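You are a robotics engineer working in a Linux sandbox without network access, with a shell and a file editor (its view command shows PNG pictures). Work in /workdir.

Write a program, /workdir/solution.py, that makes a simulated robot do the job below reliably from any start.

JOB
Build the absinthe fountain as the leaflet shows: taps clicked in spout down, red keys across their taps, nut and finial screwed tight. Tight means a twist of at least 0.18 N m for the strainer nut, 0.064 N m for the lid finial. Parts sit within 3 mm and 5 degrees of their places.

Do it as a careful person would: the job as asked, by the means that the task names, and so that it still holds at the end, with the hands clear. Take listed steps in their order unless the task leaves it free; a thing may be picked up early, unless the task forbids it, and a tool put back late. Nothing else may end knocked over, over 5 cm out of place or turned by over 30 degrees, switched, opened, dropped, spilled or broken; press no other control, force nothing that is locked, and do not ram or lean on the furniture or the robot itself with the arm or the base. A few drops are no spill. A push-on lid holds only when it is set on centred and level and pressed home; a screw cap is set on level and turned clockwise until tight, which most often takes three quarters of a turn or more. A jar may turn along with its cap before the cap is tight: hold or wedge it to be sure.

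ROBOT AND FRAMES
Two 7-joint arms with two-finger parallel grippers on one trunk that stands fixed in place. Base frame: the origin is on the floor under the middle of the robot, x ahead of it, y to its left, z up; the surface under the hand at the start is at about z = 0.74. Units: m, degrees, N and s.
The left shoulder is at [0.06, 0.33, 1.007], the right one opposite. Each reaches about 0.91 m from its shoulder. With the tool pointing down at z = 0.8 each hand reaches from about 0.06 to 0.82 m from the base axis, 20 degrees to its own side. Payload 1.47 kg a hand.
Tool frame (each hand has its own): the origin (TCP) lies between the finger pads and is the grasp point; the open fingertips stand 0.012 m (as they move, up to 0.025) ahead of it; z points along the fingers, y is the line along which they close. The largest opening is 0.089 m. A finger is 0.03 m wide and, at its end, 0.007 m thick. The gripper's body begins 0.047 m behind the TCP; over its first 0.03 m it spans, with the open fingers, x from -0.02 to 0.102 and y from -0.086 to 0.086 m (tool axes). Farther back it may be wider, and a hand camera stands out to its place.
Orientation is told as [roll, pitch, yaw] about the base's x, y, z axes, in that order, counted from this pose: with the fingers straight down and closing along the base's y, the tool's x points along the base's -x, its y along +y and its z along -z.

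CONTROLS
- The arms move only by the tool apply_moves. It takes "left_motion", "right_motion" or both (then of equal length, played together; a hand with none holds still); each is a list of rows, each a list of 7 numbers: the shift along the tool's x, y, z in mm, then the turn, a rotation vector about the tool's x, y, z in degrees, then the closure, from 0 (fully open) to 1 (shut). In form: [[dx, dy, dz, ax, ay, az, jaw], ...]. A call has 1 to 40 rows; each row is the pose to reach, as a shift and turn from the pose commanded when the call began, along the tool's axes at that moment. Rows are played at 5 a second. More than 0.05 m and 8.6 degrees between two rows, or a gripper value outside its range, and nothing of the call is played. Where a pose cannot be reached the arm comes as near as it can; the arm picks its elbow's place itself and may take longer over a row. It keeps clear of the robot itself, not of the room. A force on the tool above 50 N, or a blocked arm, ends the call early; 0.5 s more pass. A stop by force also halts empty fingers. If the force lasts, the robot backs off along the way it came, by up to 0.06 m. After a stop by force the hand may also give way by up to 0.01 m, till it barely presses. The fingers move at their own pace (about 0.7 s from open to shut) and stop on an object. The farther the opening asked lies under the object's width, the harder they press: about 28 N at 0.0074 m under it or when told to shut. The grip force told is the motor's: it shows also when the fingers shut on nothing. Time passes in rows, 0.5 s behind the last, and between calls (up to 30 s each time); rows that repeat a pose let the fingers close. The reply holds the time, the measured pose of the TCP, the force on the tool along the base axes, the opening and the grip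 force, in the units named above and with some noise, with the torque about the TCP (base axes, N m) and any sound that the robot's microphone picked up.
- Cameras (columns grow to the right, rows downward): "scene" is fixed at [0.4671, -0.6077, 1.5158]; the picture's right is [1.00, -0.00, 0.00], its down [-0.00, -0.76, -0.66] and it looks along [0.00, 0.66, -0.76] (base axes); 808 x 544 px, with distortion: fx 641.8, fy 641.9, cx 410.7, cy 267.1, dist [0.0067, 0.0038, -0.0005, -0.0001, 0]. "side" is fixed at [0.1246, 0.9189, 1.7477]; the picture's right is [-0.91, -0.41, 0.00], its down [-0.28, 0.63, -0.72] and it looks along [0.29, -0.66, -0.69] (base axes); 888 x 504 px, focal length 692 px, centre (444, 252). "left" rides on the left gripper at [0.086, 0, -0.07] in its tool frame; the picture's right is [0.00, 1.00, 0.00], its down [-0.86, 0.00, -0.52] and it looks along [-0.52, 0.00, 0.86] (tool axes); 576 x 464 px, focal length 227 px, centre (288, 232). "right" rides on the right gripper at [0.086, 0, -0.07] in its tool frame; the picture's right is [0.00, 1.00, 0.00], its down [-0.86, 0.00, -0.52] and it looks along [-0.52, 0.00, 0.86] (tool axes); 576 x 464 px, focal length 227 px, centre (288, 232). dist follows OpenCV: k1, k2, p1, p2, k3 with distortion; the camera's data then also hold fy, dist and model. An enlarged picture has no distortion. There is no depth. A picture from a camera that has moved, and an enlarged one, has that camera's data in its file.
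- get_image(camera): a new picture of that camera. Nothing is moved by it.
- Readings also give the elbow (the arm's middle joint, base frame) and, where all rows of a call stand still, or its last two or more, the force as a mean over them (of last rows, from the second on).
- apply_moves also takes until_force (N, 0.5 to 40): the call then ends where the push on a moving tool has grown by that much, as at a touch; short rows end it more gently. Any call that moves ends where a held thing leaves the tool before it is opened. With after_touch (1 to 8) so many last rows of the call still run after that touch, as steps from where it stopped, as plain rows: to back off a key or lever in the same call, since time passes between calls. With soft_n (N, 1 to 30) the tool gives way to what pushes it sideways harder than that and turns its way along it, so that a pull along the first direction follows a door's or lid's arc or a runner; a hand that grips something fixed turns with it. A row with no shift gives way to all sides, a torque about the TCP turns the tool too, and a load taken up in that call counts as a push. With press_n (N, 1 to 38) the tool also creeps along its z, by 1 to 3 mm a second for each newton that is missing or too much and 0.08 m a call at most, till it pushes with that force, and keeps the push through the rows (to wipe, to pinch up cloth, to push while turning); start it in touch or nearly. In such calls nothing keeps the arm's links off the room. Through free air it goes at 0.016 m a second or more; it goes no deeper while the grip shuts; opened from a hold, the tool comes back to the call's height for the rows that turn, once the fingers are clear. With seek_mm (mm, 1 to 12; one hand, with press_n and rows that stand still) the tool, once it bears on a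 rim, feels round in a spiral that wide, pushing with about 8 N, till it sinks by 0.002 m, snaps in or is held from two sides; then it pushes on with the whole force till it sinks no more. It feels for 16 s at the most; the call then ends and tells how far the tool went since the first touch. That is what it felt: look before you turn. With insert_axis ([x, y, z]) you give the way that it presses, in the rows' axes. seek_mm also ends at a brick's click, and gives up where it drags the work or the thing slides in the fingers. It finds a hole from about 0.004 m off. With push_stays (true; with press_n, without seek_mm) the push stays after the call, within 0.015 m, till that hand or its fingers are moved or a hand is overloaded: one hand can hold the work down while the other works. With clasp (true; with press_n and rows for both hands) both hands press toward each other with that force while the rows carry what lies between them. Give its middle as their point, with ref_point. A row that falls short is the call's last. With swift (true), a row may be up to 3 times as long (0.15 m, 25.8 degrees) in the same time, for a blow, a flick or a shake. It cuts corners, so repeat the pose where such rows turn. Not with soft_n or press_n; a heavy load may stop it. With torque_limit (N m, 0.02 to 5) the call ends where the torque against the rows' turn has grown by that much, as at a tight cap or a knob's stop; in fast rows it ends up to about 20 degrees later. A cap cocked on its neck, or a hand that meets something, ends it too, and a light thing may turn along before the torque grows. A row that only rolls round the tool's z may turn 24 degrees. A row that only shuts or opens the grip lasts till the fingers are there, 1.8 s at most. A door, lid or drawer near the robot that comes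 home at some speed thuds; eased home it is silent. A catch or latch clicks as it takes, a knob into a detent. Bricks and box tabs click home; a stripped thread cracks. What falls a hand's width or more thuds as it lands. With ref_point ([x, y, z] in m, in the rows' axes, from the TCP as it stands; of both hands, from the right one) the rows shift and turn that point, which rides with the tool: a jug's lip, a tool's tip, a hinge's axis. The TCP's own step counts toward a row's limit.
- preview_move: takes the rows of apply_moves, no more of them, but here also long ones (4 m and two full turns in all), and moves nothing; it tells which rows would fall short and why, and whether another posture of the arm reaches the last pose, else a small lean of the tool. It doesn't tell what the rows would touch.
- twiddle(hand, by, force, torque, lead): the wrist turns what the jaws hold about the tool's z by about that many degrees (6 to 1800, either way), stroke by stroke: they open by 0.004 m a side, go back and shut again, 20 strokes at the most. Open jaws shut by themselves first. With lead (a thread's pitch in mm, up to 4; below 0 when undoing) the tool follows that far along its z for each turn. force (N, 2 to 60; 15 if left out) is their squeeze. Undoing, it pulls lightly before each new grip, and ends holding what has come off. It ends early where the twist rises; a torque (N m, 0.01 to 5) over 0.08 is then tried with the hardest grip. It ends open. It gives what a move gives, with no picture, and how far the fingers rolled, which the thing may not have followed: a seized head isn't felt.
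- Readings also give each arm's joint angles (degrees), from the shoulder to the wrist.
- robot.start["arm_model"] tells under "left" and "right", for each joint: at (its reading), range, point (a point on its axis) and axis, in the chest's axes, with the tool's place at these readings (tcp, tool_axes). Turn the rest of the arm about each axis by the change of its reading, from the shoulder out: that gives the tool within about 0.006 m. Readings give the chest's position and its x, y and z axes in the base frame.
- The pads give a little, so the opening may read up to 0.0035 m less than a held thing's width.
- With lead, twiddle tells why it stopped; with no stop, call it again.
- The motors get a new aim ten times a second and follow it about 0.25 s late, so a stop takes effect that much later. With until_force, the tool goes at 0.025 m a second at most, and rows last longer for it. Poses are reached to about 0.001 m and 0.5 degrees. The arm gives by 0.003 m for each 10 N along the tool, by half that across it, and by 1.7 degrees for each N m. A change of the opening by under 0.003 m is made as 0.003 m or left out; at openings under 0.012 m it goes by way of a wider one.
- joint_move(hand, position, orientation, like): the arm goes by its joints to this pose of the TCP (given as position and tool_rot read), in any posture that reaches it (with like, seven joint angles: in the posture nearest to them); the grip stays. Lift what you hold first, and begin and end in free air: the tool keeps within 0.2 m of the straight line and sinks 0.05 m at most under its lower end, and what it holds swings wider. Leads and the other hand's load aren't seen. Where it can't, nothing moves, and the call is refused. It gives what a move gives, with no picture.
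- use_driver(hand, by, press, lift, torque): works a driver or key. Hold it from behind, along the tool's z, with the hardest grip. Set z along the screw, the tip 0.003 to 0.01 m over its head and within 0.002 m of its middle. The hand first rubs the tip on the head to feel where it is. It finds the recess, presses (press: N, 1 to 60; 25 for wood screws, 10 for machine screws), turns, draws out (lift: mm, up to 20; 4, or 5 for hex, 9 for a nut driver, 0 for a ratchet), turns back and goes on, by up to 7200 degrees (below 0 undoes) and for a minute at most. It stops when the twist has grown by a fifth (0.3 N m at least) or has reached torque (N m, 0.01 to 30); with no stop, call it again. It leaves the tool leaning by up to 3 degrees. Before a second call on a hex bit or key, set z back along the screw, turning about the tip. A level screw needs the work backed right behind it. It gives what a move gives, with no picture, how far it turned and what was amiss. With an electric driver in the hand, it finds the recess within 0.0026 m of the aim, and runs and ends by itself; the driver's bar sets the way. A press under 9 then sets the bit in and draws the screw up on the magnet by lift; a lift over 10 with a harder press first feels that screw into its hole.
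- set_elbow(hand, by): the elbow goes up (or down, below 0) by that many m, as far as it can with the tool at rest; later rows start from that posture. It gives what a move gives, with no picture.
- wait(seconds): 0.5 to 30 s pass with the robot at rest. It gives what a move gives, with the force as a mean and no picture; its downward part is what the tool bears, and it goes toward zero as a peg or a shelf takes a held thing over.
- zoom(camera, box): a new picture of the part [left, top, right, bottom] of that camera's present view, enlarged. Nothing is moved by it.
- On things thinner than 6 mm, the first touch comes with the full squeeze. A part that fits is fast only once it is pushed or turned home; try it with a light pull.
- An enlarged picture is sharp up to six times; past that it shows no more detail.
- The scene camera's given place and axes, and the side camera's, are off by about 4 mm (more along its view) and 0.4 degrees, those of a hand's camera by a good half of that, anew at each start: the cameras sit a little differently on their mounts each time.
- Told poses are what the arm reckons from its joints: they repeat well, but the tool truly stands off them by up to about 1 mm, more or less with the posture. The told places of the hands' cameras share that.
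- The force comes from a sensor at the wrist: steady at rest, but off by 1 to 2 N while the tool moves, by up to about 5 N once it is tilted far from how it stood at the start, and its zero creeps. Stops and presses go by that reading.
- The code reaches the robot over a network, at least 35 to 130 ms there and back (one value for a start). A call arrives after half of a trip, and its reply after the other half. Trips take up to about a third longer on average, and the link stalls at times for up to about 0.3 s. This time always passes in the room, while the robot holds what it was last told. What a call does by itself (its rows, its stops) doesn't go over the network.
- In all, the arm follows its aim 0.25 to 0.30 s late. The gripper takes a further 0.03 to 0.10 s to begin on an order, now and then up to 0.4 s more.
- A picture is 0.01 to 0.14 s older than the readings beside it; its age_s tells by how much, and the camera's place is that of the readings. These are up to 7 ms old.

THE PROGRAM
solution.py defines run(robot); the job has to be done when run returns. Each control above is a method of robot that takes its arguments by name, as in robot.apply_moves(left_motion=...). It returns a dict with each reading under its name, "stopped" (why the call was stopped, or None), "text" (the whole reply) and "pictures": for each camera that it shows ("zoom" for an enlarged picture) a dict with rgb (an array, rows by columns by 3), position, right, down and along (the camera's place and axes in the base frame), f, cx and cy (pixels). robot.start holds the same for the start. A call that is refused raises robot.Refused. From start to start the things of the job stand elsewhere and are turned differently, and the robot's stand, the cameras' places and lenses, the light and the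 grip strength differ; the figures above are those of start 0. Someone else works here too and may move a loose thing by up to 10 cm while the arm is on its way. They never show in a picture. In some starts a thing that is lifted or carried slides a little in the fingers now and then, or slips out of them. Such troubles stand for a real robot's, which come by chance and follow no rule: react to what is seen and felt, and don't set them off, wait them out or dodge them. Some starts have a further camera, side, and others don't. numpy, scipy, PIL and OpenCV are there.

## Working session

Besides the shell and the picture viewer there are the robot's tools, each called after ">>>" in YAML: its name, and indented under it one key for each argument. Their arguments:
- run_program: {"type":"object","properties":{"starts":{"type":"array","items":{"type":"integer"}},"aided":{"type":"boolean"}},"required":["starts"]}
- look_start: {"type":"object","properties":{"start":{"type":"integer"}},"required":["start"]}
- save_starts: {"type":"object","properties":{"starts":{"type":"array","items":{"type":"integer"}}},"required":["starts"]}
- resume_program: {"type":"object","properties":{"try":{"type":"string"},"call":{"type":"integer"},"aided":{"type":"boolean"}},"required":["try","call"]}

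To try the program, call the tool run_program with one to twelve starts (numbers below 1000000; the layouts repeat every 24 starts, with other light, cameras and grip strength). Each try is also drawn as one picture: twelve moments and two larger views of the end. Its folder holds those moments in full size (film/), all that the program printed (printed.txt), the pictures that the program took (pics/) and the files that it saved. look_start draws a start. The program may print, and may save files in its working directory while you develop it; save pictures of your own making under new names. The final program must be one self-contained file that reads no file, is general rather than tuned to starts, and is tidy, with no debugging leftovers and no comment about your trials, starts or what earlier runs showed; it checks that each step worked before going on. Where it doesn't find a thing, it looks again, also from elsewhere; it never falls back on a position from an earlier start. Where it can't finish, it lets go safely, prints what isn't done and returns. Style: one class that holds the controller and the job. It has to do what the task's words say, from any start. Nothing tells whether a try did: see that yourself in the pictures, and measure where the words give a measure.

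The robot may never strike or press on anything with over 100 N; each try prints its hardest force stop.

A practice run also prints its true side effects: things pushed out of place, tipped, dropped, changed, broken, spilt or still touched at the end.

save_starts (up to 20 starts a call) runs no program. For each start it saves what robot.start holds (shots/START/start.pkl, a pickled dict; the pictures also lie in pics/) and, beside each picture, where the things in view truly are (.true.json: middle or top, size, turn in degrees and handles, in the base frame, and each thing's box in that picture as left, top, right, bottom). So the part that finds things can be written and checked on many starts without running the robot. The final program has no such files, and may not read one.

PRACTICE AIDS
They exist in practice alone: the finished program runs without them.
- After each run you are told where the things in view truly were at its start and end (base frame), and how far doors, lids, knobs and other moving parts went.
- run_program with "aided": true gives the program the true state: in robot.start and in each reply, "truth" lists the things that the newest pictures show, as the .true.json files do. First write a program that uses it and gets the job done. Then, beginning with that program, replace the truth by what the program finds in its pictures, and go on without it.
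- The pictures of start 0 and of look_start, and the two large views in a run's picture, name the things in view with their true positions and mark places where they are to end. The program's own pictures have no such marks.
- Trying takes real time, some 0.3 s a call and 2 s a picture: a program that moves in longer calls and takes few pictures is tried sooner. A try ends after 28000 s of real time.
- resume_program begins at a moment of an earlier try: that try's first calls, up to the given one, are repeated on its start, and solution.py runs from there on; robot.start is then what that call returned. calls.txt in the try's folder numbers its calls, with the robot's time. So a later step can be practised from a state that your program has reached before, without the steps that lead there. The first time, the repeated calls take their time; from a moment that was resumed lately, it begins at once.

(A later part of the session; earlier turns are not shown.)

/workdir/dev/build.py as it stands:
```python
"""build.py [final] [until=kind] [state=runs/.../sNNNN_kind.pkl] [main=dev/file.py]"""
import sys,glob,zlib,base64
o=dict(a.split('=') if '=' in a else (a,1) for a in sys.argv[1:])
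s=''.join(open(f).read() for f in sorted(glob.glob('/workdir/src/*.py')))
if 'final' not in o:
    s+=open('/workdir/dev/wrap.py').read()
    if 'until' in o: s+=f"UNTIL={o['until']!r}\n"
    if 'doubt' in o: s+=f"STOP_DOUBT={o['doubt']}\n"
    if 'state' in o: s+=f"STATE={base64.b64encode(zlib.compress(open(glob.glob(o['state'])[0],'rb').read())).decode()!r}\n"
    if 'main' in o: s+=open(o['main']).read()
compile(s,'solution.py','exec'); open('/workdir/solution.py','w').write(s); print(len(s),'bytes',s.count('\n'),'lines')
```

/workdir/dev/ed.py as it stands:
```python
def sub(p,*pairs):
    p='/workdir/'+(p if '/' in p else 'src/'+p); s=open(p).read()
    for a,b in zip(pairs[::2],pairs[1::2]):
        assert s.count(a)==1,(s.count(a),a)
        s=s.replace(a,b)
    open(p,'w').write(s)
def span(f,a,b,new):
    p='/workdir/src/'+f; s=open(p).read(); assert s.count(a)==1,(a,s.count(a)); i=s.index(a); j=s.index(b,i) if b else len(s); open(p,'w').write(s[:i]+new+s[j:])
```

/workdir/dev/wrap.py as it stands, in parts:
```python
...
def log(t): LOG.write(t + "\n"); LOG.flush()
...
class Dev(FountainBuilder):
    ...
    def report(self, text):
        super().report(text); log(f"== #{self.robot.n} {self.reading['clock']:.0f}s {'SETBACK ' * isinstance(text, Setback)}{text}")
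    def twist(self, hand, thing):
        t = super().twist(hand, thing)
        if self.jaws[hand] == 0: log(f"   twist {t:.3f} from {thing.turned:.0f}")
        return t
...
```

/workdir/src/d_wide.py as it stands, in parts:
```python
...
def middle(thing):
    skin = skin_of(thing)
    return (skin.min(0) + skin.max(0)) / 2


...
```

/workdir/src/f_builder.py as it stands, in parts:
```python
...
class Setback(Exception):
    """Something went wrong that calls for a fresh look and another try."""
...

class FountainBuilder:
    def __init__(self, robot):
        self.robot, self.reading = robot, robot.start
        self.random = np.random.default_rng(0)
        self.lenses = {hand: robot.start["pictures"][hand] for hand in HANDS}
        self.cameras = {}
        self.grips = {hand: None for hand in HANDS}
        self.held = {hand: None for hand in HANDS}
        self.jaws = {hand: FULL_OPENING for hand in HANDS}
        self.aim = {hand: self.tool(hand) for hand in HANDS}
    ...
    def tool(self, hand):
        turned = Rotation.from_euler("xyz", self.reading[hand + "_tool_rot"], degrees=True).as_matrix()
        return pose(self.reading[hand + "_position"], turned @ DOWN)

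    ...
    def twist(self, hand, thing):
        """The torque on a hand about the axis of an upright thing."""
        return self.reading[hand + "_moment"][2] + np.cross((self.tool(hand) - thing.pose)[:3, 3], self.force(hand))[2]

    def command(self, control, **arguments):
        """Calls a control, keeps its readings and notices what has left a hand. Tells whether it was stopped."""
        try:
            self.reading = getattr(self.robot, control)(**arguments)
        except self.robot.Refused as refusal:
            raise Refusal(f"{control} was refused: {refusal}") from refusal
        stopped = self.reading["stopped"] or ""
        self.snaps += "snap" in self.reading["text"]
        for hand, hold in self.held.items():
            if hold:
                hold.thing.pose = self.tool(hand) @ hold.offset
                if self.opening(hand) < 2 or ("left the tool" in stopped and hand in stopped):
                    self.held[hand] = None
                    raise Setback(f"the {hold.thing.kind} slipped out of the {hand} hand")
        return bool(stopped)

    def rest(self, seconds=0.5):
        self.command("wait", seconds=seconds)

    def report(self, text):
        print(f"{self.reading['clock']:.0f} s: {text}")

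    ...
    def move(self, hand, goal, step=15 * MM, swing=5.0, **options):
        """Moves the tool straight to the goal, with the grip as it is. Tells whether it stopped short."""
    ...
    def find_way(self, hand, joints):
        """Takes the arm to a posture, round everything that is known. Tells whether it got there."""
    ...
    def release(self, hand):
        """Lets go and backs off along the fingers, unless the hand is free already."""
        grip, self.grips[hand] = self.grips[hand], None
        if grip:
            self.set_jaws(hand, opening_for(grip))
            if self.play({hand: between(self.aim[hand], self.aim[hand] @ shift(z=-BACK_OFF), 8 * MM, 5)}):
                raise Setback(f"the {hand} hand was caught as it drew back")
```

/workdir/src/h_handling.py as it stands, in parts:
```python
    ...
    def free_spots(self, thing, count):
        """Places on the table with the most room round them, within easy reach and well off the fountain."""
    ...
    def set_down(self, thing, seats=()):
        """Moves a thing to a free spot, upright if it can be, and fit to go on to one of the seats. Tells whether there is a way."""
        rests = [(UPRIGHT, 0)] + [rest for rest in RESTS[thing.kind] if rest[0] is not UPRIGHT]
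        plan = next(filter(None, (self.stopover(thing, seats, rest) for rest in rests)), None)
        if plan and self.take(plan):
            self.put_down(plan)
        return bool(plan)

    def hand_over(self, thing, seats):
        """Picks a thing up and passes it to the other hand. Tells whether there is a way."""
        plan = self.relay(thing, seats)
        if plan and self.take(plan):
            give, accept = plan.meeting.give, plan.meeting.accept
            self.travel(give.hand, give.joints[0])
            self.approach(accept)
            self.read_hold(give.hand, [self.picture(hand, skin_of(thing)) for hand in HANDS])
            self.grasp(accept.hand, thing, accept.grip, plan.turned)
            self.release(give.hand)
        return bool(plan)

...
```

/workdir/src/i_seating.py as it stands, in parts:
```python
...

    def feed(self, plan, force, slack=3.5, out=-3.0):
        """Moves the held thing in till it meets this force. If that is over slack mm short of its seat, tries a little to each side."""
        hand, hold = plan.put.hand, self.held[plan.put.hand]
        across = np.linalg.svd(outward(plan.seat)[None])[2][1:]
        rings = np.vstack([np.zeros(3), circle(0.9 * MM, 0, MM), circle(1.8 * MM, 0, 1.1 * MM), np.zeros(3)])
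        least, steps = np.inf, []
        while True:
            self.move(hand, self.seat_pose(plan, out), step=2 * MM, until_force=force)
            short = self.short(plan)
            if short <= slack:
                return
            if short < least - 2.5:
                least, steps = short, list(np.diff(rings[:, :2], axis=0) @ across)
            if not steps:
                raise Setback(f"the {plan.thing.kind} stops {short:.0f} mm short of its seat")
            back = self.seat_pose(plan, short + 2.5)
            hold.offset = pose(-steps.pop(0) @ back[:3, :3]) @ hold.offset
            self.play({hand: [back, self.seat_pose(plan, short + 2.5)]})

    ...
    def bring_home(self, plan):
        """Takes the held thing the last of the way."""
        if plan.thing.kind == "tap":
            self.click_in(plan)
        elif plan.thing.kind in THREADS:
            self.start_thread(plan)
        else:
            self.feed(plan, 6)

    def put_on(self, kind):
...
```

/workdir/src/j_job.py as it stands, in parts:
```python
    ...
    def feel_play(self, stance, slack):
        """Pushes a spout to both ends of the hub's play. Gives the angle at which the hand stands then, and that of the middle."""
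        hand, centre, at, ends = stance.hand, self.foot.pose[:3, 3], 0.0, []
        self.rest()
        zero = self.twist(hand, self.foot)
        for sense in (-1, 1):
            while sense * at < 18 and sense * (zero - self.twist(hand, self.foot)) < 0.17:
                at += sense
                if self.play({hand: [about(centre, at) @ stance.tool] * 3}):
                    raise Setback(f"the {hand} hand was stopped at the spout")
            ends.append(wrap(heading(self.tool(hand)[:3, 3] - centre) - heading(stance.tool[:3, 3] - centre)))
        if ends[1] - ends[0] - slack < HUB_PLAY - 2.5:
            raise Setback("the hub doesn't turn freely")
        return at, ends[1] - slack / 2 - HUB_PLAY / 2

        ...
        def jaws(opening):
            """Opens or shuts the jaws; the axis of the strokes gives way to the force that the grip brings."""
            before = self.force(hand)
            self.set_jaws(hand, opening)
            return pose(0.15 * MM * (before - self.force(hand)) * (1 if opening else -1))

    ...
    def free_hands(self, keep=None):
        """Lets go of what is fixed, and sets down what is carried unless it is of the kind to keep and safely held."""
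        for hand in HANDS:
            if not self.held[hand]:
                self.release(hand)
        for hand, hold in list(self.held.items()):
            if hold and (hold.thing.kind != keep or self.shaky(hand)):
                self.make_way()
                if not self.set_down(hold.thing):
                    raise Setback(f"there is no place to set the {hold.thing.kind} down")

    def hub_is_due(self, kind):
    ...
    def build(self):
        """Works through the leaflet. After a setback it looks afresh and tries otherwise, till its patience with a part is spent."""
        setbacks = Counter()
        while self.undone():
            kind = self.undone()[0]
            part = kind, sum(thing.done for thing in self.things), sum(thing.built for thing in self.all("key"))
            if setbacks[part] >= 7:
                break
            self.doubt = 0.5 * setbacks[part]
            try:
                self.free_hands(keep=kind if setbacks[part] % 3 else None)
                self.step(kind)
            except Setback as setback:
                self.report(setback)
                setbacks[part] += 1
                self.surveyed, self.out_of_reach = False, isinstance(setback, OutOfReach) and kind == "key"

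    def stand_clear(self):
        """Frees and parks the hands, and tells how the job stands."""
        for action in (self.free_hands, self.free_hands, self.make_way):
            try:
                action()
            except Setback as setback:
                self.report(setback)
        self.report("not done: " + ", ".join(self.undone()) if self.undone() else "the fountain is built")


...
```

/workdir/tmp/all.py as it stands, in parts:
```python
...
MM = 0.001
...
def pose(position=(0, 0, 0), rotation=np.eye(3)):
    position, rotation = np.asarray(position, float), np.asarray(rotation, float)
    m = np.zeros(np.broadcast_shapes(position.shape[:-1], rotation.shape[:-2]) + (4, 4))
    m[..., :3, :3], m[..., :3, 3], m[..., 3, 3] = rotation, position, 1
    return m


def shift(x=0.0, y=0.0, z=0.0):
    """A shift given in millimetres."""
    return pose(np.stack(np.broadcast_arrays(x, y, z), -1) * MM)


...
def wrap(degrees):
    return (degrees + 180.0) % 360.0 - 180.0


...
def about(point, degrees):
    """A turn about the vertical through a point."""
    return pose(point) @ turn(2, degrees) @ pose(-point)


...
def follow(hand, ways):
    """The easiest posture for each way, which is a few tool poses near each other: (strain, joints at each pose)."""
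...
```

```bash
cd /workdir/dev && cat > e1.py <<'EOF'
from ed import *
sub("i_seating.py", "def feed(self, plan, force, slack=3.5, out=-3.0):", "def feed(self, plan, force, slack, out=-6.0):",
"            self.feed(plan, 6)\n", '            self.feed(plan, 6, 3.5 if plan.thing.kind in ("key", "lid") else 7)\n')
sub("f_builder.py", '''    def command(self, control, **arguments):''', '''    def mean_twist(self, hand, thing):
        twists = []
        for _ in range(3):
            self.rest()
            twists.append(self.twist(hand, thing))
        return np.mean(twists)

    def command(self, control, **arguments):''',
'''class FountainBuilder:
''', '''# Besides setbacks, what odd pictures or readings can bring about in the sums.
MISHAPS = (Setback, ValueError, IndexError, ArithmeticError, cv2.error)


class FountainBuilder:
''')
sub("j_job.py", '''        self.rest()
        zero = self.twist(hand, self.foot)
        for sense in (-1, 1):
            while sense * at < 18 and sense * (zero - self.twist(hand, self.foot)) < 0.17:
''', '''        zero = self.mean_twist(hand, self.foot)
        for sense in (-1, 1):
            while sense * at < 18 and any(sense * (zero - feel(hand, self.foot)) < 0.16 for feel in (self.twist, self.mean_twist)):
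''', '''                if not self.set_down(hold.thing):
                    raise Setback(f"there is no place to set the {hold.thing.kind} down")
''', '''                if self.doubt > 2 or not self.set_down(hold.thing):
                    self.lower(hand)
''', '''            except Setback as setback:
                self.report(setback)
                setbacks[part] += 1
''', '''            except MISHAPS as setback:
                self.report(setback)
                setbacks[part] += 1
''', '''        for action in (self.free_hands, self.free_hands, self.make_way):
            try:
                action()
            except Setback as setback:
''', '''        for self.doubt, action in ((0, self.free_hands), (3, self.free_hands), (3, self.make_way)):
            try:
                action()
            except MISHAPS as setback:
''')
sub("j_job.py", '''        for self.doubt, action in ((0, self.free_hands), (3, self.free_hands), (3, self.make_way)):
            try:
''', '''        for doubt, action in ((0, self.free_hands), (3, self.free_hands), (3, self.make_way)):
            self.doubt = doubt
            try:
''')
sub("h_handling.py", '''    def hand_over(self, thing, seats):''', '''    def lower(self, hand):
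        """As a last resort, lowers what a hand holds onto a free spot, leaning as it is, and lets go."""
        thing = self.held[hand].thing
        for spot in self.free_spots(thing, 4):
            tools = about(spot, np.arange(0, 360, 30)) @ pose(spot + 0.16 * Z - middle(thing)) @ self.tool(hand)
            strain, joints = follow(hand, np.stack([tools, shift(z=-150) @ tools], 1))
            if strain.min() < np.inf and self.find_way(hand, joints[strain.argmin(), 0]):
                self.move(hand, shift(z=-170) @ self.aim[hand], step=3 * MM, until_force=3)
                self.release(hand)
                self.surveyed = False
                return
        raise Setback(f"there is no place to set the {thing.kind} down")

    def hand_over(self, thing, seats):''')
sub("dev/wrap.py", '''        super().report(text); log(''', '''        if isinstance(text, Exception) and not isinstance(text, Setback): log("SETBACK CRASH " + traceback.format_exc())
        super().report(text); log(''', "        if self.jaws[hand] == 0: log(", "        if self.jaws[hand] == 0 and thing.kind != 'foot': log(")
EOF
python3 e1.py && rm e1.py; grep -n "def middle" -A3 ../src/*.py; cat ../src/d_wide.py
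```

```text
../src/d_wide.py:138:def middle(thing):
../src/d_wide.py-139-    skin = skin_of(thing)
../src/d_wide.py-140-    return (skin.min(0) + skin.max(0)) / 2
../src/d_wide.py-141-


# ---------------------------------------------------------------- finding things by colour in wide pictures

# Typical colours as they differ from the table's wood: log red/green, log blue/green, brightness.
PALETTE = {
    "wood": [(0, 0, 0), (0, 0, -0.25), (-0.05, 0.1, 0.1), (0.05, -0.08, -0.1)],
    "steel": [(-0.27, 0.32, 0.4), (-0.27, 0.32, -0.1), (-0.18, 0.24, 0), (-0.27, 0.32, -0.5), (-0.15, 0.22, -0.6)],
    "brass": [(-0.22, 0.05, 0.45), (-0.1, -0.2, 0.25), (-0.03, -0.35, -0.2), (0.1, -0.7, -0.2), (0.25, -1, -0.3)],
    "red": [(0.3, 0.1, -0.1), (0.8, 0.1, -0.3)],
    "green": [(-0.22, -0.02, -0.15), (-0.4, 0.1, -0.25), (-0.7, -0.1, -0.4)],
}
COLOUR = {name: i for i, name in enumerate(PALETTE)}
COLOUR.update(glass=COLOUR["green"], black=COLOUR["steel"])
WORKSPACE = ((0.25, 1.0), (-0.55, 0.55))
NEARBY = np.array([shift(x, y) @ turn(2, a) for x, y, a in product((-1, 0, 1), (-1, 0, 1), (-3, 0, 3))])


def classify(view):
    """Each pixel's share in each colour of the palette."""
    red, blue, light = np.moveaxis(view.colours, -1, 0)
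    brown = (red > 0.08) & (red < 0.6) & (blue < -0.1) & (blue > -0.7) & (light > 2.2)
    colours = view.colours - (np.median(view.colours[brown], axis=0) if brown.any() else 0)
    gaps = np.dstack([np.min([(((colours - sample) / (0.07, 0.1, 0.2)) ** 2).sum(-1) for sample in samples], 0)
                      for samples in PALETTE.values()])
    shares = np.exp((gaps.min(-1, keepdims=True) - gaps) / 2)
    return (shares / shares.sum(-1, keepdims=True)).astype(np.float32)


def uncovered(view, solids):
    """One where the picture shows none of the solids, zero on them and at its border."""
    mask = np.zeros(view.colours.shape[:2], np.uint8)
    mask[2:-2, 2:-2] = 1
    for solid in solids[(solids["size"] > 0).all(1)]:
        points = surface(solid[None], 10 * MM)
        points = points[(points - view.eye) @ view.camera[:3, 2] > 5 * MM]
        if len(points):
            cv2.fillConvexPoly(mask, cv2.convexHull(np.rint(project(view, points)).astype(np.int32)), 0)
    return mask


def poll(views, points, colours):
    """For each view, how much the points show these colours, and whether it sees them at all."""
    shares, seen = [], []
    for view in views:
        height, width = view.open.shape
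        u, v = np.moveaxis(np.clip(project(view, points) + 0.5, 0, (width - 1, height - 1)).astype(int), -1, 0)
        seen.append(view.open[v, u])
        shares.append(view.shares[v, u, colours] * seen[-1])
    return np.array(shares), np.array(seen)


def template(solids):
    """Coloured points inside resting solids, and points on the table round them."""
    solids = solids[(solids["size"] > 0).all(1)]
    skin = surface(solids)
    cloud = np.random.default_rng(0).uniform(skin.min(0), skin.max(0), (4000, 3))
    depth = distance(solids, cloud)
    inside = np.nonzero(depth.min(0) < -MM)[0][:40]
    directions = circle(1, 0, 0.25)
    rim = skin[(skin @ directions.T).argmax(0)] * (1, 1, 0) + directions * 5 * MM
    lengths = np.r_[0, np.cumsum(np.linalg.norm(np.roll(rim, -1, 0) - rim, axis=1))]
    around = [np.interp(spaced(24, 1) * lengths[-1], lengths[:-1], rim[:, i], period=lengths[-1]) for i in range(3)]
    return Record(inside=cloud[inside], around=np.stack(around, 1), raised=skin[:, 2].min() > 3 * MM,
                  colours=np.array([COLOUR[c] for c in solids["colour"][depth.argmin(0)[inside]]]))


def likeness(views, shape, places):
    """How much the views look as if the template stood at each of the places, from 0 to 1."""
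    def spread(points):
        return points @ places[:, :3, :3].transpose(0, 2, 1) + places[:, None, :3, 3]

    shares, seen = poll(views, spread(shape.inside), shape.colours)
    filled = shares.sum((0, 2)) / (seen.sum((0, 2)) + 0.3 * len(shape.inside))
    shares, seen = poll(views, spread(shape.around), COLOUR["wood"])
    if shape.raised:
        shares = shares + poll(views, spread(shape.around), COLOUR["black"])[0]
    return filled * (shares.max(0).sum(1) + 1) / (seen.max(0).sum(1) + 2)


def cells(area, step, height):
    return np.stack(np.meshgrid(np.arange(*area[0], step), np.arange(*area[1], step), [height], indexing="ij"), -1)[:, :, 0]


def bare(views, points):
    """Whether some view sees wood through each point."""
    return poll(views, points, COLOUR["wood"])[0].max(0) > 0.6


def table_top(views):
    """The x and y limits of the wooden top, as far as the views show it."""
    grid = cells(WORKSPACE, 5 * MM, TABLE)
    patches, _ = ndimage.label(ndimage.binary_opening(bare(views, grid), iterations=2))
    top = grid[patches == np.bincount(patches[patches > 0], minlength=2).argmax()]
    return np.stack([top.min(0), top.max(0)], 1)[:2]


def search(views, kind, area):
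    """The likeliest poses of a kind within the area (x and y limits), best first: (likeness, pose)."""
    found = []
    for rest in RESTS[kind]:
        lying = resting(kind, rest)
        shape = template(moved(lying, SHAPES[kind]))
        reach = np.linalg.norm(shape.around, axis=1)
        grid = cells(area, np.clip(reach.min() / 5, 2 * MM, 5 * MM), TABLE).reshape(-1, 3)
        core = np.linalg.norm(shape.inside[:, :2], axis=1).argmin()
        shares, seen = poll(views, grid + shape.inside[core] * Z, shape.colours[core])
        grid = grid[shares.sum(0) > 0.3 * seen.sum(0)]
        grid = grid[bare(views, grid[:, None] + circle(reach.max() + 0.02 * shape.raised, 0, 1)).mean(1) > 0.3]
        yaws = np.arange(0, 360, 15 if np.ptp(reach) > 3 * MM else 360)
        scores = np.array([likeness(views, shape, pose(grid, rot(2, yaw))) for yaw in yaws])
        best, turned = scores.max(0), yaws[scores.argmax(0)]
        while len(grid) and best.max() > 0.2:
            i = best.argmax()
            near = pose(grid[i], rot(2, turned[i])) @ NEARBY
            for _ in range(3):
                scores = likeness(views, shape, near)
                near = near[scores.argmax()] @ NEARBY
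            found.append((scores.max() * (1 if rest is RESTS[kind][0] else 0.85), near[len(near) // 2] @ lying))
            best = best * (np.linalg.norm(grid - grid[i], axis=1) > 1.5 * reach.min()) * (best > best[i] - 0.3)
    return sorted(found, key=lambda entry: -entry[0])


def find_clutter(views, area, things):
    """Points on walls round whatever stands on or beside the wooden top and is none of the known things."""
    step = 10 * MM
    grid = cells(((area[0, 0] + step, 1.15), (-0.7, 0.7)), step, TABLE)
    wood, seen = poll(views, grid, COLOUR["wood"])
    known = cKDTree(skin_of(*things)[:, :2]).query(grid[..., :2])[0] < 15 * MM
    covered = ndimage.binary_opening((wood.sum(0) < 0.55 * seen.sum(0)) & ~known, np.ones((2, 2)))
    covered |= ndimage.binary_closing(covered, np.ones((7, 7))) & ~known
    heights = np.arange(0, 0.24, step)
    beside = area[1, 0] - grid[..., 1:2]
    filled = covered[..., None] & ((beside < -2 * step) | (heights < 1.5 * beside))
    return (grid[:, :, None] + heights[:, None] * Z)[filled & ~ndimage.binary_erosion(filled)]


def middle(thing):
    skin = skin_of(thing)
    return (skin.min(0) + skin.max(0)) / 2


def on_table(thing, unsure, turns):
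    """A thing to be fitted that may have slid (mm) and turned (degrees) on the table."""
    return make_body(SHAPES[thing.kind], thing.pose, (unsure, unsure, 0.6), (0, 0, turns))


def rate(views, kind, at, likely=1.0):
    """A thing fitted to wide views, with a score for how sure it is."""
    thing = make_thing(kind, at)
    body = on_table(thing, 3, 8)
    fit(views, [body], 1.2 * MM)
    thing.pose, thing.likely, thing.score = body.pose, likely, likely * body.quality
    return thing


def candidates(views, kind, area, count):
    """Things of a kind that the views may show."""
    found = [rate(views, kind, at, likely) for likely, at in search(views, kind, area)[:count + 3]]
    for thing in found[:2]:
        if kind in ("hub", "nut", "finial") and abs(thing.pose[2, 2]) < 0.5:
            found.append(rate(views, kind, about(middle(thing), 180) @ thing.pose, thing.likely))
        elif kind == "hub":
            found.append(rate(views, kind, thing.pose @ shift(z=30) @ turn(0, 180), 0.7 * thing.likely))
    return found


def taps_in(views, holder):
    """The taps that the holder may hold, with their pegs to either side."""
    return [rate(views, "tap", holder.pose @ turn(2, a) @ slot, 0.8) for a in (0, 180) for slot in TAP_SLOTS]


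def follow_foot(views, area, built):
    """Shifts what is built to where the views show its foot."""
    for foot in [thing for thing in built if thing.kind == "foot"]:
        found = [rate(views, "foot", foot.pose)] + candidates(views, "foot", area, 1)
        ways = [(other.pose - foot.pose)[:3, 3] * (1, 1, 0) for other in found]
        scores = [other.score / other.likely - np.linalg.norm(way) for other, way in zip(found, ways)]
        for thing in built:
            thing.pose = pose(ways[np.argmax(scores)]) @ thing.pose


def recognise(views, area, known):
    """The things on the table besides the known ones; each keeps the other poses that it may be in as rivals."""
    def cover(things):
        for view in views:
            view.open &= uncovered(view, solids_of(*things))
            view.blockers = join(view.blockers, opaque(solids_of(*things)))

    def choose(found, count):
        for _ in range(count):
            best = max(found, key=lambda thing: thing.score, default=None)
            if best and best.score > 0.3:
                near = [np.linalg.norm(middle(thing) - middle(best)) < 20 * MM + 0.3 * np.ptp(SKINS[best.kind]) for thing in found]
                best.rivals = [thing.pose for thing, close in zip(found, near)
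                               if close and thing is not best and thing.score > 0.6 * best.score]
                found = [thing for thing, close in zip(found, near) if not close]
                things.append(best)
                if best.kind != "tap holder":
                    cover([best])

    def lacking(kind):
        return COUNT.get(kind, 1) - sum(thing.kind == kind for thing in known + things)

    things = []
    for view in views:
        view.open, view.blockers = uncovered(view, view.hands), view.hands
    follow_foot(views, area, known)
    cover(known)
    for kind in RESTS:
        if lacking(kind):
            choose(candidates(views, kind, area, lacking(kind)), lacking(kind))
        if things and things[-1].kind == kind == "tap holder":
            holder = things[-1]
            choose(taps_in(views, holder), lacking("tap"))
            cover([holder])
    return things
```

```bash
cd /workdir && cp -r src bak/src_058 && python3 dev/build.py doubt=3 main=dev/x_watch.py && python3 -m pyflakes tmp/all.py 2>/dev/null | head; cd dev && python3 -c "
from lib import *
print('ok')"
```

```text
127098 bytes 2478 lines
ok
```

>>> run_program:
  starts: [26,35,60,54,37]
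  aided: true

```text
start 26: the program ran to its end; ended at 3406 s after 1826 calls; force stops 0; side effects: none; picture: runs/058_start26/film.png
truly, at the start (base frame, m): stem sleeve middle [0.806, -0.034, 0.79], turned 6.0 degrees; tap hub middle [0.645, -0.215, 0.755], turned -131.0 degrees; tap key middle [0.646, -0.287, 0.756], turned 138.0 degrees; tap key middle [0.514, -0.349, 0.756], turned 62.0 degrees; tap key middle [0.788, -0.09, 0.756], turned 0.0 degrees; tap key middle [0.425, -0.217, 0.756], turned 164.0 degrees; bowl seal middle [0.77, -0.292, 0.744], turned -82.0 degrees; fountain bowl middle [0.734, 0.113, 0.782], turned -141.0 degrees; fountain lid middle [0.683, 0.269, 0.765], turned -89.0 degrees; drip tap middle [0.469, 0.175, 0.761], turned -81.0 degrees; drip tap middle [0.477, 0.123, 0.761], turned -81.0 degrees; drip tap middle [0.485, 0.072, 0.761], turned -81.0 degrees; drip tap middle [0.492, 0.02, 0.761], turned -81.0 degrees; strainer nut middle [0.545, -0.157, 0.752], turned -152.0 degrees; lid finial middle [0.731, -0.218, 0.751], turned -39.0 degrees; key holder middle [0.47, -0.195, 0.748], turned -90.0 degrees
truly, at the end (base frame, m): stem sleeve middle [0.57, -0.056, 0.83], turned -126.0 degrees; tap hub middle [0.57, -0.055, 0.895], turned 43.0 degrees; tap key middle [0.518, -0.104, 0.906], turned -48.0 degrees; tap key middle [0.521, -0.003, 0.906], turned -136.0 degrees; tap key middle [0.619, -0.108, 0.906], turned -137.0 degrees; tap key middle [0.622, -0.006, 0.906], turned 129.0 degrees; bowl seal middle [0.57, -0.055, 0.914], turned -155.0 degrees; fountain bowl middle [0.569, -0.055, 0.961], turned 88.0 degrees; fountain lid middle [0.57, -0.054, 1.022], turned 90.0 degrees; drip tap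 middle [0.611, -0.099, 0.889], turned 43.0 degrees; drip tap middle [0.613, -0.015, 0.889], turned 133.0 degrees; drip tap middle [0.527, -0.096, 0.889], turned -47.0 degrees; drip tap middle [0.529, -0.012, 0.889], turned -137.0 degrees; strainer nut middle [0.57, -0.056, 0.957], turned -69.0 degrees; lid finial middle [0.57, -0.054, 1.053], turned 36.0 degrees; carrying post middle [0.47, 0.385, 0.825], turned 90.0 degrees
212 s: the sleeve sits: 0.6 mm, 0.1 degrees
322 s: the hub sits: 2.3 mm, 0.4 degrees
469 s: the tap sits: 1.8 mm, 0.6 degrees
610 s: the tap sits: 0.3 mm, 0.3 degrees
730 s: the tap sits: 1.2 mm, 0.4 degrees
857 s: the tap sits: 0.8 mm, 0.8 degrees
951 s: the hub is in the middle of its play
1053 s: the key is off its seat: 0.8 mm, 3.4 degrees
1076 s: the key is off its seat: 0.7 mm, 3.5 degrees
1122 s: the key sits: 1.1 mm, 0.7 degrees
1192 s: the key sits: 1.1 mm, 0.4 degrees
1270 s: the key sits: 1.0 mm, 0.4 degrees
1340 s: the key sits: 0.5 mm, 0.4 degrees
1443 s: the seal sits: 1.0 mm, 0.3 degrees
1519 s: the bowl sits: 1.4 mm, 0.1 degrees
1870 s: the nut is tight at 0.34 N m
1882 s: the nut sits: 1.8 mm, 0.9 degrees
1998 s: the lid sits: 1.4 mm, 0.2 degrees
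2302 s: the finial is tight at 0.16 N m
2320 s: the finial sits: 0.3 mm, 0.4 degrees
2394 s: the key sits: 0.6 mm, 1.7 degrees
2420 s: the key sits: 0.6 mm, 1.2 degrees
2448 s: the key sits: 0.6 mm, 2.3 degrees
2473 s: the key sits: 0.4 mm, 0.3 degrees
2619 s: the fountain is turned
2675 s: the key is off its seat: 0.4 mm, 12.1 degrees
2686 s: no hand can get at the key
2946 s: the fountain is turned
2995 s: the key is off its seat: 0.5 mm, 11.5 degrees
3040 s: the key sits: 0.7 mm, 0.7 degrees
3064 s: the key is off its seat: 0.8 mm, 13.6 degrees
3110 s: the key sits: 0.8 mm, 0.2 degrees
3133 s: the key is off its seat: 0.3 mm, 51.2 degrees
3180 s: the key is off its seat: 0.5 mm, 23.2 degrees
3229 s: the key sits: 0.7 mm, 0.9 degrees
3255 s: the key is off its seat: 1.3 mm, 34.2 degrees
3303 s: the key is off its seat: 0.5 mm, 16.8 degrees
3346 s: the key is off its seat: 0.3 mm, 4.3 degrees
3396 s: the key sits: 0.6 mm, 3.9 degrees
3406 s: the fountain is built
calls 1750 real 5497 cpu 1150

start 35: the program ran to its end; ended at 4188 s after 2167 calls; force stops 0; side effects: none; picture: runs/058_start35/film.png
truly, at the start (base frame, m): stem sleeve middle [0.724, -0.057, 0.79], turned 130.0 degrees; tap hub middle [0.605, 0.018, 0.755], turned -93.0 degrees; tap key middle [0.586, -0.134, 0.756], turned -35.0 degrees; tap key middle [0.856, 0.016, 0.756], turned -76.0 degrees; tap key middle [0.638, -0.051, 0.756], turned -58.0 degrees; tap key middle [0.589, -0.09, 0.756], turned -122.0 degrees; bowl seal middle [0.59, -0.207, 0.744], turned -68.0 degrees; fountain bowl middle [0.815, 0.344, 0.782], turned 33.0 degrees; fountain lid middle [0.671, 0.284, 0.765], turned 94.0 degrees; drip tap middle [0.517, 0.28, 0.761], turned -87.0 degrees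; drip tap middle [0.52, 0.228, 0.761], turned -87.0 degrees; drip tap middle [0.523, 0.176, 0.761], turned -87.0 degrees; drip tap middle [0.526, 0.124, 0.761], turned -87.0 degrees; strainer nut middle [0.795, -0.148, 0.752], turned 115.0 degrees; lid finial middle [0.685, -0.14, 0.751], turned -2.0 degrees; tap holder middle [0.527, 0.202, 0.748], turned -87.0 degrees
truly, at the end (base frame, m): stem sleeve middle [0.577, 0.106, 0.83], turned -21.0 degrees; tap hub middle [0.577, 0.107, 0.895], turned 29.0 degrees; tap key middle [0.543, 0.169, 0.906], turned -153.0 degrees; tap key middle [0.639, 0.141, 0.906], turned 120.0 degrees; tap key middle [0.611, 0.044, 0.906], turned 28.0 degrees; tap key middle [0.514, 0.073, 0.906], turned 119.0 degrees; bowl seal middle [0.577, 0.106, 0.914], turned 154.0 degrees; fountain bowl middle [0.576, 0.107, 0.961], turned -141.0 degrees; fountain lid middle [0.578, 0.107, 1.022], turned 174.0 degrees; drip tap middle [0.605, 0.055, 0.889], turned 29.0 degrees; drip tap middle [0.629, 0.135, 0.889], turned 119.0 degrees; drip tap middle [0.525, 0.078, 0.889], turned -61.0 degrees; drip tap middle [0.548, 0.159, 0.889], turned -151.0 degrees; strainer nut middle [0.577, 0.107, 0.957], turned 100.0 degrees; lid finial middle [0.578, 0.107, 1.053], turned 3.0 degrees; carrying post middle [0.52, 0.535, 0.825], turned 90.0 degrees
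331 s: the sleeve sits: 1.0 mm, 0.3 degrees
424 s: the hub sits: 2.7 mm, 0.5 degrees
563 s: the tap sits: 1.2 mm, 0.5 degrees
691 s: the tap sits: 2.5 mm, 0.2 degrees
809 s: the tap sits: 1.1 mm, 0.3 degrees
949 s: the tap sits: 0.2 mm, 0.2 degrees
1058 s: the hub is in the middle of its play
1170 s: the key sits: 0.1 mm, 2.6 degrees
1247 s: the key sits: 0.6 mm, 1.3 degrees
1328 s: the key sits: 0.4 mm, 0.3 degrees
1403 s: the key sits: 0.7 mm, 0.3 degrees
1475 s: the seal sits: 0.5 mm, 0.2 degrees
1572 s: the bowl sits: 0.6 mm, 0.2 degrees
1622 s: the right hand closed to 30 mm instead of 25.6
2114 s: the nut is tight at 0.30 N m
2137 s: the nut sits: 1.0 mm, 0.7 degrees
2268 s: the lid sits: 0.6 mm, 0.1 degrees
2675 s: the finial doesn't get tight
2916 s: the finial is tight at 0.31 N m
2940 s: the finial sits: 0.1 mm, 0.1 degrees
3017 s: the key is off its seat: 0.9 mm, 3.7 degrees
3061 s: the key sits: 0.5 mm, 0.4 degrees
3082 s: the key sits: 0.6 mm, 0.6 degrees
3104 s: the key sits: 0.5 mm, 0.2 degrees
3125 s: the key is off its seat: 1.3 mm, 24.8 degrees
3171 s: the key sits: 0.5 mm, 1.4 degrees
3321 s: the fountain is turned
3375 s: the key is off its seat: 3.9 mm, 1.3 degrees
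3421 s: the key is off its seat: 3.1 mm, 0.5 degrees
3467 s: the key sits: 3.4 mm, 0.8 degrees
3495 s: the key is off its seat: 0.8 mm, 11.3 degrees
3546 s: the key sits: 0.5 mm, 0.1 degrees
3570 s: the key is off its seat: 2.5 mm, 9.7 degrees
3613 s: the key sits: 0.2 mm, 2.1 degrees
3635 s: the key is off its seat: 0.9 mm, 11.2 degrees
3646 s: no hand can get at the key
3910 s: the fountain is turned
3962 s: the key is off its seat: 1.1 mm, 11.1 degrees
4012 s: the key sits: 1.2 mm, 0.4 degrees
4032 s: the key is off its seat: 0.4 mm, 4.7 degrees
4078 s: the key sits: 0.5 mm, 0.2 degrees
4101 s: the key sits: 0.6 mm, 1.3 degrees
4127 s: the key is off its seat: 0.5 mm, 12.1 degrees
4178 s: the key sits: 0.4 mm, 0.7 degrees
4188 s: the fountain is built
calls 2078 real 7021 cpu 1296

start 60: the program ran to its end; ended at 3232 s after 1693 calls; force stops 0; side effects: none; picture: runs/058_start60/film.png
truly, at the start (base frame, m): stem sleeve middle [0.766, -0.164, 0.79], turned -176.0 degrees; tap hub middle [0.626, -0.105, 0.755], turned -164.0 degrees; tap key middle [0.825, 0.04, 0.756], turned 179.0 degrees; tap key middle [0.85, -0.218, 0.756], turned -57.0 degrees; tap key middle [0.487, -0.273, 0.756], turned -137.0 degrees; tap key middle [0.567, 0.059, 0.756], turned -1.0 degrees; bowl seal middle [0.564, -0.192, 0.744], turned 11.0 degrees; fountain bowl middle [0.738, 0.22, 0.782], turned 151.0 degrees; fountain lid middle [0.596, 0.283, 0.765], turned 93.0 degrees; drip tap middle [0.479, 0.232, 0.761], turned -95.0 degrees; drip tap middle [0.474, 0.181, 0.761], turned -95.0 degrees; drip tap middle [0.47, 0.129, 0.761], turned -95.0 degrees; drip tap middle [0.465, 0.077, 0.761], turned -95.0 degrees; strainer nut middle [0.631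, -0.244, 0.752], turned 93.0 degrees; lid finial middle [0.767, 0.088, 0.751], turned 113.0 degrees; tap holder middle [0.478, 0.154, 0.748], turned -95.0 degrees
truly, at the end (base frame, m): stem sleeve middle [0.561, 0.048, 0.83], turned 58.0 degrees; tap hub middle [0.561, 0.049, 0.895], turned 31.0 degrees; tap key middle [0.525, 0.11, 0.906], turned 30.0 degrees; tap key middle [0.5, 0.011, 0.906], turned 121.0 degrees; tap key middle [0.623, 0.085, 0.906], turned -59.0 degrees; tap key middle [0.597, -0.013, 0.906], turned -150.0 degrees; bowl seal middle [0.561, 0.049, 0.914], turned -134.0 degrees; fountain bowl middle [0.562, 0.049, 0.961], turned -23.0 degrees; fountain lid middle [0.563, 0.051, 1.022], turned -70.0 degrees; drip tap middle [0.591, -0.003, 0.889], turned 31.0 degrees; drip tap middle [0.531, 0.1, 0.889], turned -149.0 degrees; drip tap middle [0.612, 0.079, 0.889], turned 121.0 degrees; drip tap middle [0.51, 0.018, 0.889], turned -59.0 degrees; strainer nut middle [0.561, 0.049, 0.957], turned -49.0 degrees; lid finial middle [0.563, 0.051, 1.053], turned 56.0 degrees; carrying post middle [0.47, 0.485, 0.825], turned 90.0 degrees
274 s: the sleeve sits: 0.6 mm, 0.2 degrees
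380 s: the hub sits: 2.5 mm, 0.4 degrees
525 s: the tap sits: 0.8 mm, 0.3 degrees
654 s: the tap sits: 0.8 mm, 0.9 degrees
762 s: the tap sits: 0.9 mm, 0.1 degrees
896 s: the tap sits: 0.3 mm, 0.7 degrees
994 s: the hub is in the middle of its play
1102 s: the key sits: 0.8 mm, 0.5 degrees
1169 s: the key sits: 0.7 mm, 0.4 degrees
1243 s: the key sits: 0.1 mm, 0.5 degrees
1332 s: the key sits: 1.5 mm, 1.4 degrees
1418 s: the seal sits: 0.7 mm, 0.4 degrees
1486 s: the bowl sits: 1.0 mm, 0.1 degrees
1846 s: the nut is tight at 0.26 N m
1860 s: the nut sits: 0.7 mm, 1.1 degrees
1976 s: the lid sits: 1.3 mm, 0.3 degrees
2279 s: the finial is tight at 0.14 N m
2293 s: the finial sits: 0.1 mm, 0.2 degrees
2371 s: the key sits: 0.2 mm, 1.1 degrees
2397 s: the key sits: 2.3 mm, 0.5 degrees
2423 s: the key sits: 0.6 mm, 1.2 degrees
2444 s: the key sits: 1.1 mm, 1.8 degrees
2595 s: the fountain is turned
2649 s: the key is off its seat: 0.5 mm, 6.4 degrees
2659 s: no hand can get at the key
2909 s: the fountain is turned
2963 s: the key is off its seat: 0.7 mm, 6.5 degrees
3010 s: the key sits: 0.5 mm, 0.5 degrees
3033 s: the key is off its seat: 0.5 mm, 12.7 degrees
3079 s: the key sits: 0.5 mm, 0.8 degrees
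3104 s: the key is off its seat: 0.7 mm, 11.0 degrees
3153 s: the key sits: 1.0 mm, 0.2 degrees
3174 s: the key is off its seat: 0.4 mm, 10.7 degrees
3222 s: the key sits: 0.7 mm, 0.3 degrees
3232 s: the fountain is built
calls 1628 real 5223 cpu 1093

start 54: the program ran to its end; ended at 5277 s after 2514 calls; force stops 1, the hardest at 50 N; side effects: af foot tipped; af foot on the floor; af key0 on the floor; af tap1 on the floor; af key1 on the floor; af key2 on the floor; picture: runs/058_start54/film.png
truly, at the start (base frame, m): stem sleeve middle [0.59, -0.311, 0.79], turned 42.0 degrees; tap hub middle [0.655, 0.103, 0.755], turned 155.0 degrees; tap key middle [0.787, -0.214, 0.756], turned -76.0 degrees; tap key middle [0.808, -0.323, 0.756], turned 28.0 degrees; tap key middle [0.526, -0.314, 0.762], turned 166.0 degrees; tap key middle [0.847, -0.221, 0.756], turned -85.0 degrees; bowl seal middle [0.605, -0.133, 0.744], turned 141.0 degrees; fountain bowl middle [0.813, 0.167, 0.782], turned -122.0 degrees; fountain lid middle [0.65, 0.278, 0.765], turned -98.0 degrees; drip tap middle [0.516, 0.16, 0.761], turned -81.0 degrees; drip tap middle [0.524, 0.108, 0.761], turned -81.0 degrees; drip tap middle [0.533, 0.057, 0.761], turned -81.0 degrees; drip tap middle [0.541, 0.006, 0.761], turned -81.0 degrees; strainer nut middle [0.678, -0.211, 0.752], turned 159.0 degrees; lid finial middle [0.68, -0.266, 0.751], turned 140.0 degrees; key holder middle [0.529, -0.233, 0.748], turned -92.0 degrees
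truly, at the end (base frame, m): stem sleeve middle [0.239, -0.237, 0.071], turned -49.0 degrees; tap hub middle [0.188, -0.277, 0.076], turned -47.0 degrees; tap key middle [0.34, 0.215, 0.007], turned -93.0 degrees; tap key middle [0.091, -0.233, 0.007], turned -39.0 degrees; tap key middle [0.118, -0.222, 0.007], turned 136.0 degrees; tap key middle [0.607, -0.555, 0.007], turned 74.0 degrees; bowl seal middle [0.174, -0.29, 0.077], turned 120.0 degrees; fountain bowl middle [0.138, -0.319, 0.081], turned 131.0 degrees; fountain lid middle [0.1, -0.082, 0.772], turned -10.0 degrees; drip tap middle [0.169, -0.239, 0.117], turned 134.0 degrees; drip tap middle [0.164, -0.243, 0.033], turned -53.0 degrees; drip tap middle [0.222, -0.304, 0.117], turned 125.0 degrees; drip tap middle [0.217, -0.308, 0.033], turned -46.0 degrees; strainer nut middle [0.14, -0.316, 0.08], turned -54.0 degrees; lid finial middle [0.078, -0.071, 0.752], turned 13.0 degrees; tap holder middle [0.519, 0.153, 0.748], turned -75.0 degrees
264 s: the sleeve sits: 0.5 mm, 0.4 degrees
355 s: the hub sits: 2.7 mm, 0.7 degrees
501 s: the tap sits: 0.6 mm, 0.5 degrees
619 s: the tap sits: 2.6 mm, 0.4 degrees
742 s: the tap sits: 1.1 mm, 0.9 degrees
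868 s: the tap sits: 0.8 mm, 0.6 degrees
953 s: the hub is in the middle of its play
1058 s: the key sits: 1.2 mm, 0.5 degrees
1132 s: the key sits: 0.7 mm, 0.3 degrees
1212 s: the key sits: 0.2 mm, 0.2 degrees
1281 s: the key sits: 0.4 mm, 2.0 degrees
1351 s: the seal sits: 0.2 mm, 0.4 degrees
1424 s: the bowl sits: 0.4 mm, 0.4 degrees
1517 s: no way for the left arm
1926 s: the nut is tight at 0.37 N m
1949 s: the nut sits: 1.1 mm, 0.4 degrees
2073 s: the lid sits: 0.9 mm, 0.4 degrees
2321 s: the finial is tight at 0.21 N m
2334 s: the finial sits: 0.4 mm, 0.4 degrees
2401 s: the key is off its seat: 4.1 mm, 1.0 degrees
2444 s: the key sits: 0.4 mm, 2.2 degrees
2465 s: the key sits: 0.6 mm, 0.5 degrees
2488 s: the key sits: 0.7 mm, 0.3 degrees
2511 s: the key sits: 0.5 mm, 2.2 degrees
2656 s: the stem isn't seen where it should be
2811 s: the key is off its seat: 0.6 mm, 29.8 degrees
2859 s: the key sits: 1.6 mm, 0.7 degrees
2880 s: the key is off its seat: 0.7 mm, 5.2 degrees
2891 s: no hand can get at the key
3130 s: the stem isn't seen where it should be
3292 s: the key is off its seat: 0.8 mm, 5.2 degrees
3301 s: no hand can get at the key
3460 s: the stem isn't seen where it should be
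3625 s: the key is off its seat: 0.3 mm, 7.1 degrees
3638 s: no hand can get at the key
3881 s: the right arm was stopped on its way
4009 s: the key is off its seat: 0.7 mm, 57.5 degrees
4057 s: the key is off its seat: 1.5 mm, 29.7 degrees
4104 s: the key sits: 0.8 mm, 0.2 degrees
4125 s: the key is off its seat: 0.3 mm, 10.8 degrees
4134 s: no hand can get at the key
4469 s: the fountain is turned
4517 s: the key sits: 1.0 mm, 2.2 degrees
4548 s: the key is off its seat: 0.7 mm, 78.4 degrees
4610 s: the key is off its seat: 0.9 mm, 52.4 degrees
4660 s: the key is off its seat: 0.6 mm, 26.7 degrees
4709 s: the key sits: 0.4 mm, 3.0 degrees
4733 s: the key is off its seat: 0.7 mm, 26.1 degrees
4742 s: no hand can get at the key
5060 s: the stem isn't seen where it should be
5168 s: the stem isn't seen where it should be
5277 s: the stem isn't seen where it should be
calls 2427 real 9030 cpu 2681

start 37: the program ran to its end; ended at 4542 s after 2278 calls; force stops 1, the hardest at 50 N; side effects: none; picture: runs/058_start37/film.png
truly, at the start (base frame, m): stem sleeve middle [0.758, -0.362, 0.79], turned -139.0 degrees; tap hub middle [0.75, -0.127, 0.755], turned -100.0 degrees; tap key middle [0.361, -0.176, 0.756], turned 137.0 degrees; tap key middle [0.686, -0.166, 0.756], turned -154.0 degrees; tap key middle [0.522, -0.138, 0.756], turned -18.0 degrees; tap key middle [0.506, -0.176, 0.756], turned 158.0 degrees; bowl seal middle [0.482, -0.274, 0.744], turned 98.0 degrees; fountain bowl middle [0.712, 0.137, 0.782], turned -70.0 degrees; fountain lid middle [0.542, 0.268, 0.765], turned 178.0 degrees; drip tap middle [0.476, 0.127, 0.761], turned -100.0 degrees; drip tap middle [0.467, 0.076, 0.761], turned -100.0 degrees; drip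 tap middle [0.458, 0.024, 0.761], turned -100.0 degrees; drip tap middle [0.449, -0.027, 0.761], turned -100.0 degrees; strainer nut middle [0.623, -0.293, 0.752], turned -115.0 degrees; lid finial middle [0.437, -0.35, 0.751], turned -170.0 degrees; tap holder middle [0.468, 0.049, 0.748], turned -100.0 degrees
truly, at the end (base frame, m): stem sleeve middle [0.543, -0.018, 0.83], turned -2.0 degrees; tap hub middle [0.542, -0.018, 0.895], turned 114.0 degrees; tap key middle [0.477, -0.047, 0.906], turned 117.0 degrees; tap key middle [0.513, 0.047, 0.906], turned -154.0 degrees; tap key middle [0.608, 0.011, 0.906], turned -67.0 degrees; tap key middle [0.571, -0.083, 0.906], turned 24.0 degrees; bowl seal middle [0.542, -0.019, 0.914], turned 116.0 degrees; fountain bowl middle [0.542, -0.019, 0.961], turned 5.0 degrees; fountain lid middle [0.545, -0.018, 1.022], turned 27.0 degrees; drip tap middle [0.488, -0.042, 0.889], turned -66.0 degrees; drip tap middle [0.566, -0.073, 0.889], turned 24.0 degrees; drip tap middle [0.597, 0.006, 0.889], turned 114.0 degrees; drip tap middle [0.518, 0.036, 0.889], turned -156.0 degrees; strainer nut middle [0.542, -0.018, 0.957], turned 132.0 degrees; lid finial middle [0.545, -0.018, 1.053], turned 82.0 degrees; carrying post middle [0.42, 0.385, 0.825], turned 90.0 degrees
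205 s: the sleeve sits: 0.9 mm, 0.0 degrees
320 s: the hub sits: 1.2 mm, 0.5 degrees
459 s: the tap sits: 1.8 mm, 0.7 degrees
584 s: the tap sits: 1.1 mm, 0.6 degrees
696 s: the tap sits: 1.0 mm, 0.1 degrees
831 s: the tap sits: 0.6 mm, 0.5 degrees
924 s: the hub is in the middle of its play
1038 s: the key sits: 0.7 mm, 0.6 degrees
1116 s: the key sits: 0.7 mm, 1.1 degrees
1213 s: the key sits: 0.9 mm, 1.2 degrees
1283 s: the key sits: 1.0 mm, 1.2 degrees
1372 s: the seal sits: 0.2 mm, 0.5 degrees
1398 s: the bowl isn't where it was
1634 s: the bowl sits: 1.4 mm, 0.2 degrees
1989 s: the nut is tight at 0.26 N m
2006 s: the nut sits: 0.9 mm, 0.6 degrees
2136 s: the lid sits: 0.3 mm, 0.1 degrees
2470 s: the finial doesn't get tight
2652 s: the finial is tight at 0.14 N m
2677 s: the finial sits: 0.2 mm, 0.2 degrees
2748 s: the key is off its seat: 0.4 mm, 8.8 degrees
2793 s: the key sits: 0.5 mm, 0.5 degrees
2816 s: the key is off its seat: 0.1 mm, 3.3 degrees
2863 s: the key sits: 0.3 mm, 0.3 degrees
2885 s: the key is off its seat: 0.8 mm, 20.8 degrees
2896 s: no hand can get at the key
3233 s: the stem isn't seen where it should be
3394 s: the key is off its seat: 0.8 mm, 8.1 degrees
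3442 s: the key sits: 0.6 mm, 0.3 degrees
3462 s: the key is off its seat: 0.8 mm, 10.9 degrees
3509 s: the key sits: 1.1 mm, 0.5 degrees
3534 s: the key is off its seat: 0.6 mm, 33.6 degrees
3580 s: the key is off its seat: 0.3 mm, 11.2 degrees
3630 s: the key sits: 0.7 mm, 0.5 degrees
3659 s: the key is off its seat: 0.8 mm, 11.7 degrees
3704 s: the key sits: 0.5 mm, 0.6 degrees
3850 s: the fountain is turned
3902 s: the key sits: 0.4 mm, 2.8 degrees
3925 s: the key is off its seat: 0.3 mm, 5.3 degrees
3968 s: the key sits: 0.8 mm, 0.3 degrees
3987 s: the key is off its seat: 0.5 mm, 3.1 degrees
4031 s: the key sits: 0.4 mm, 0.3 degrees
4052 s: the key is off its seat: 0.7 mm, 3.7 degrees
4062 s: no hand can get at the key
4313 s: the fountain is turned
4362 s: the key is off its seat: 0.4 mm, 6.9 degrees
4412 s: the key sits: 0.7 mm, 0.9 degrees
4435 s: the key sits: 1.1 mm, 2.1 degrees
4457 s: the key sits: 0.6 mm, 1.7 degrees
4482 s: the key is off its seat: 0.2 mm, 10.0 degrees
4530 s: the key sits: 0.8 mm, 0.3 degrees
4542 s: the fountain is built
calls 2175 real 7644 cpu 1792
```

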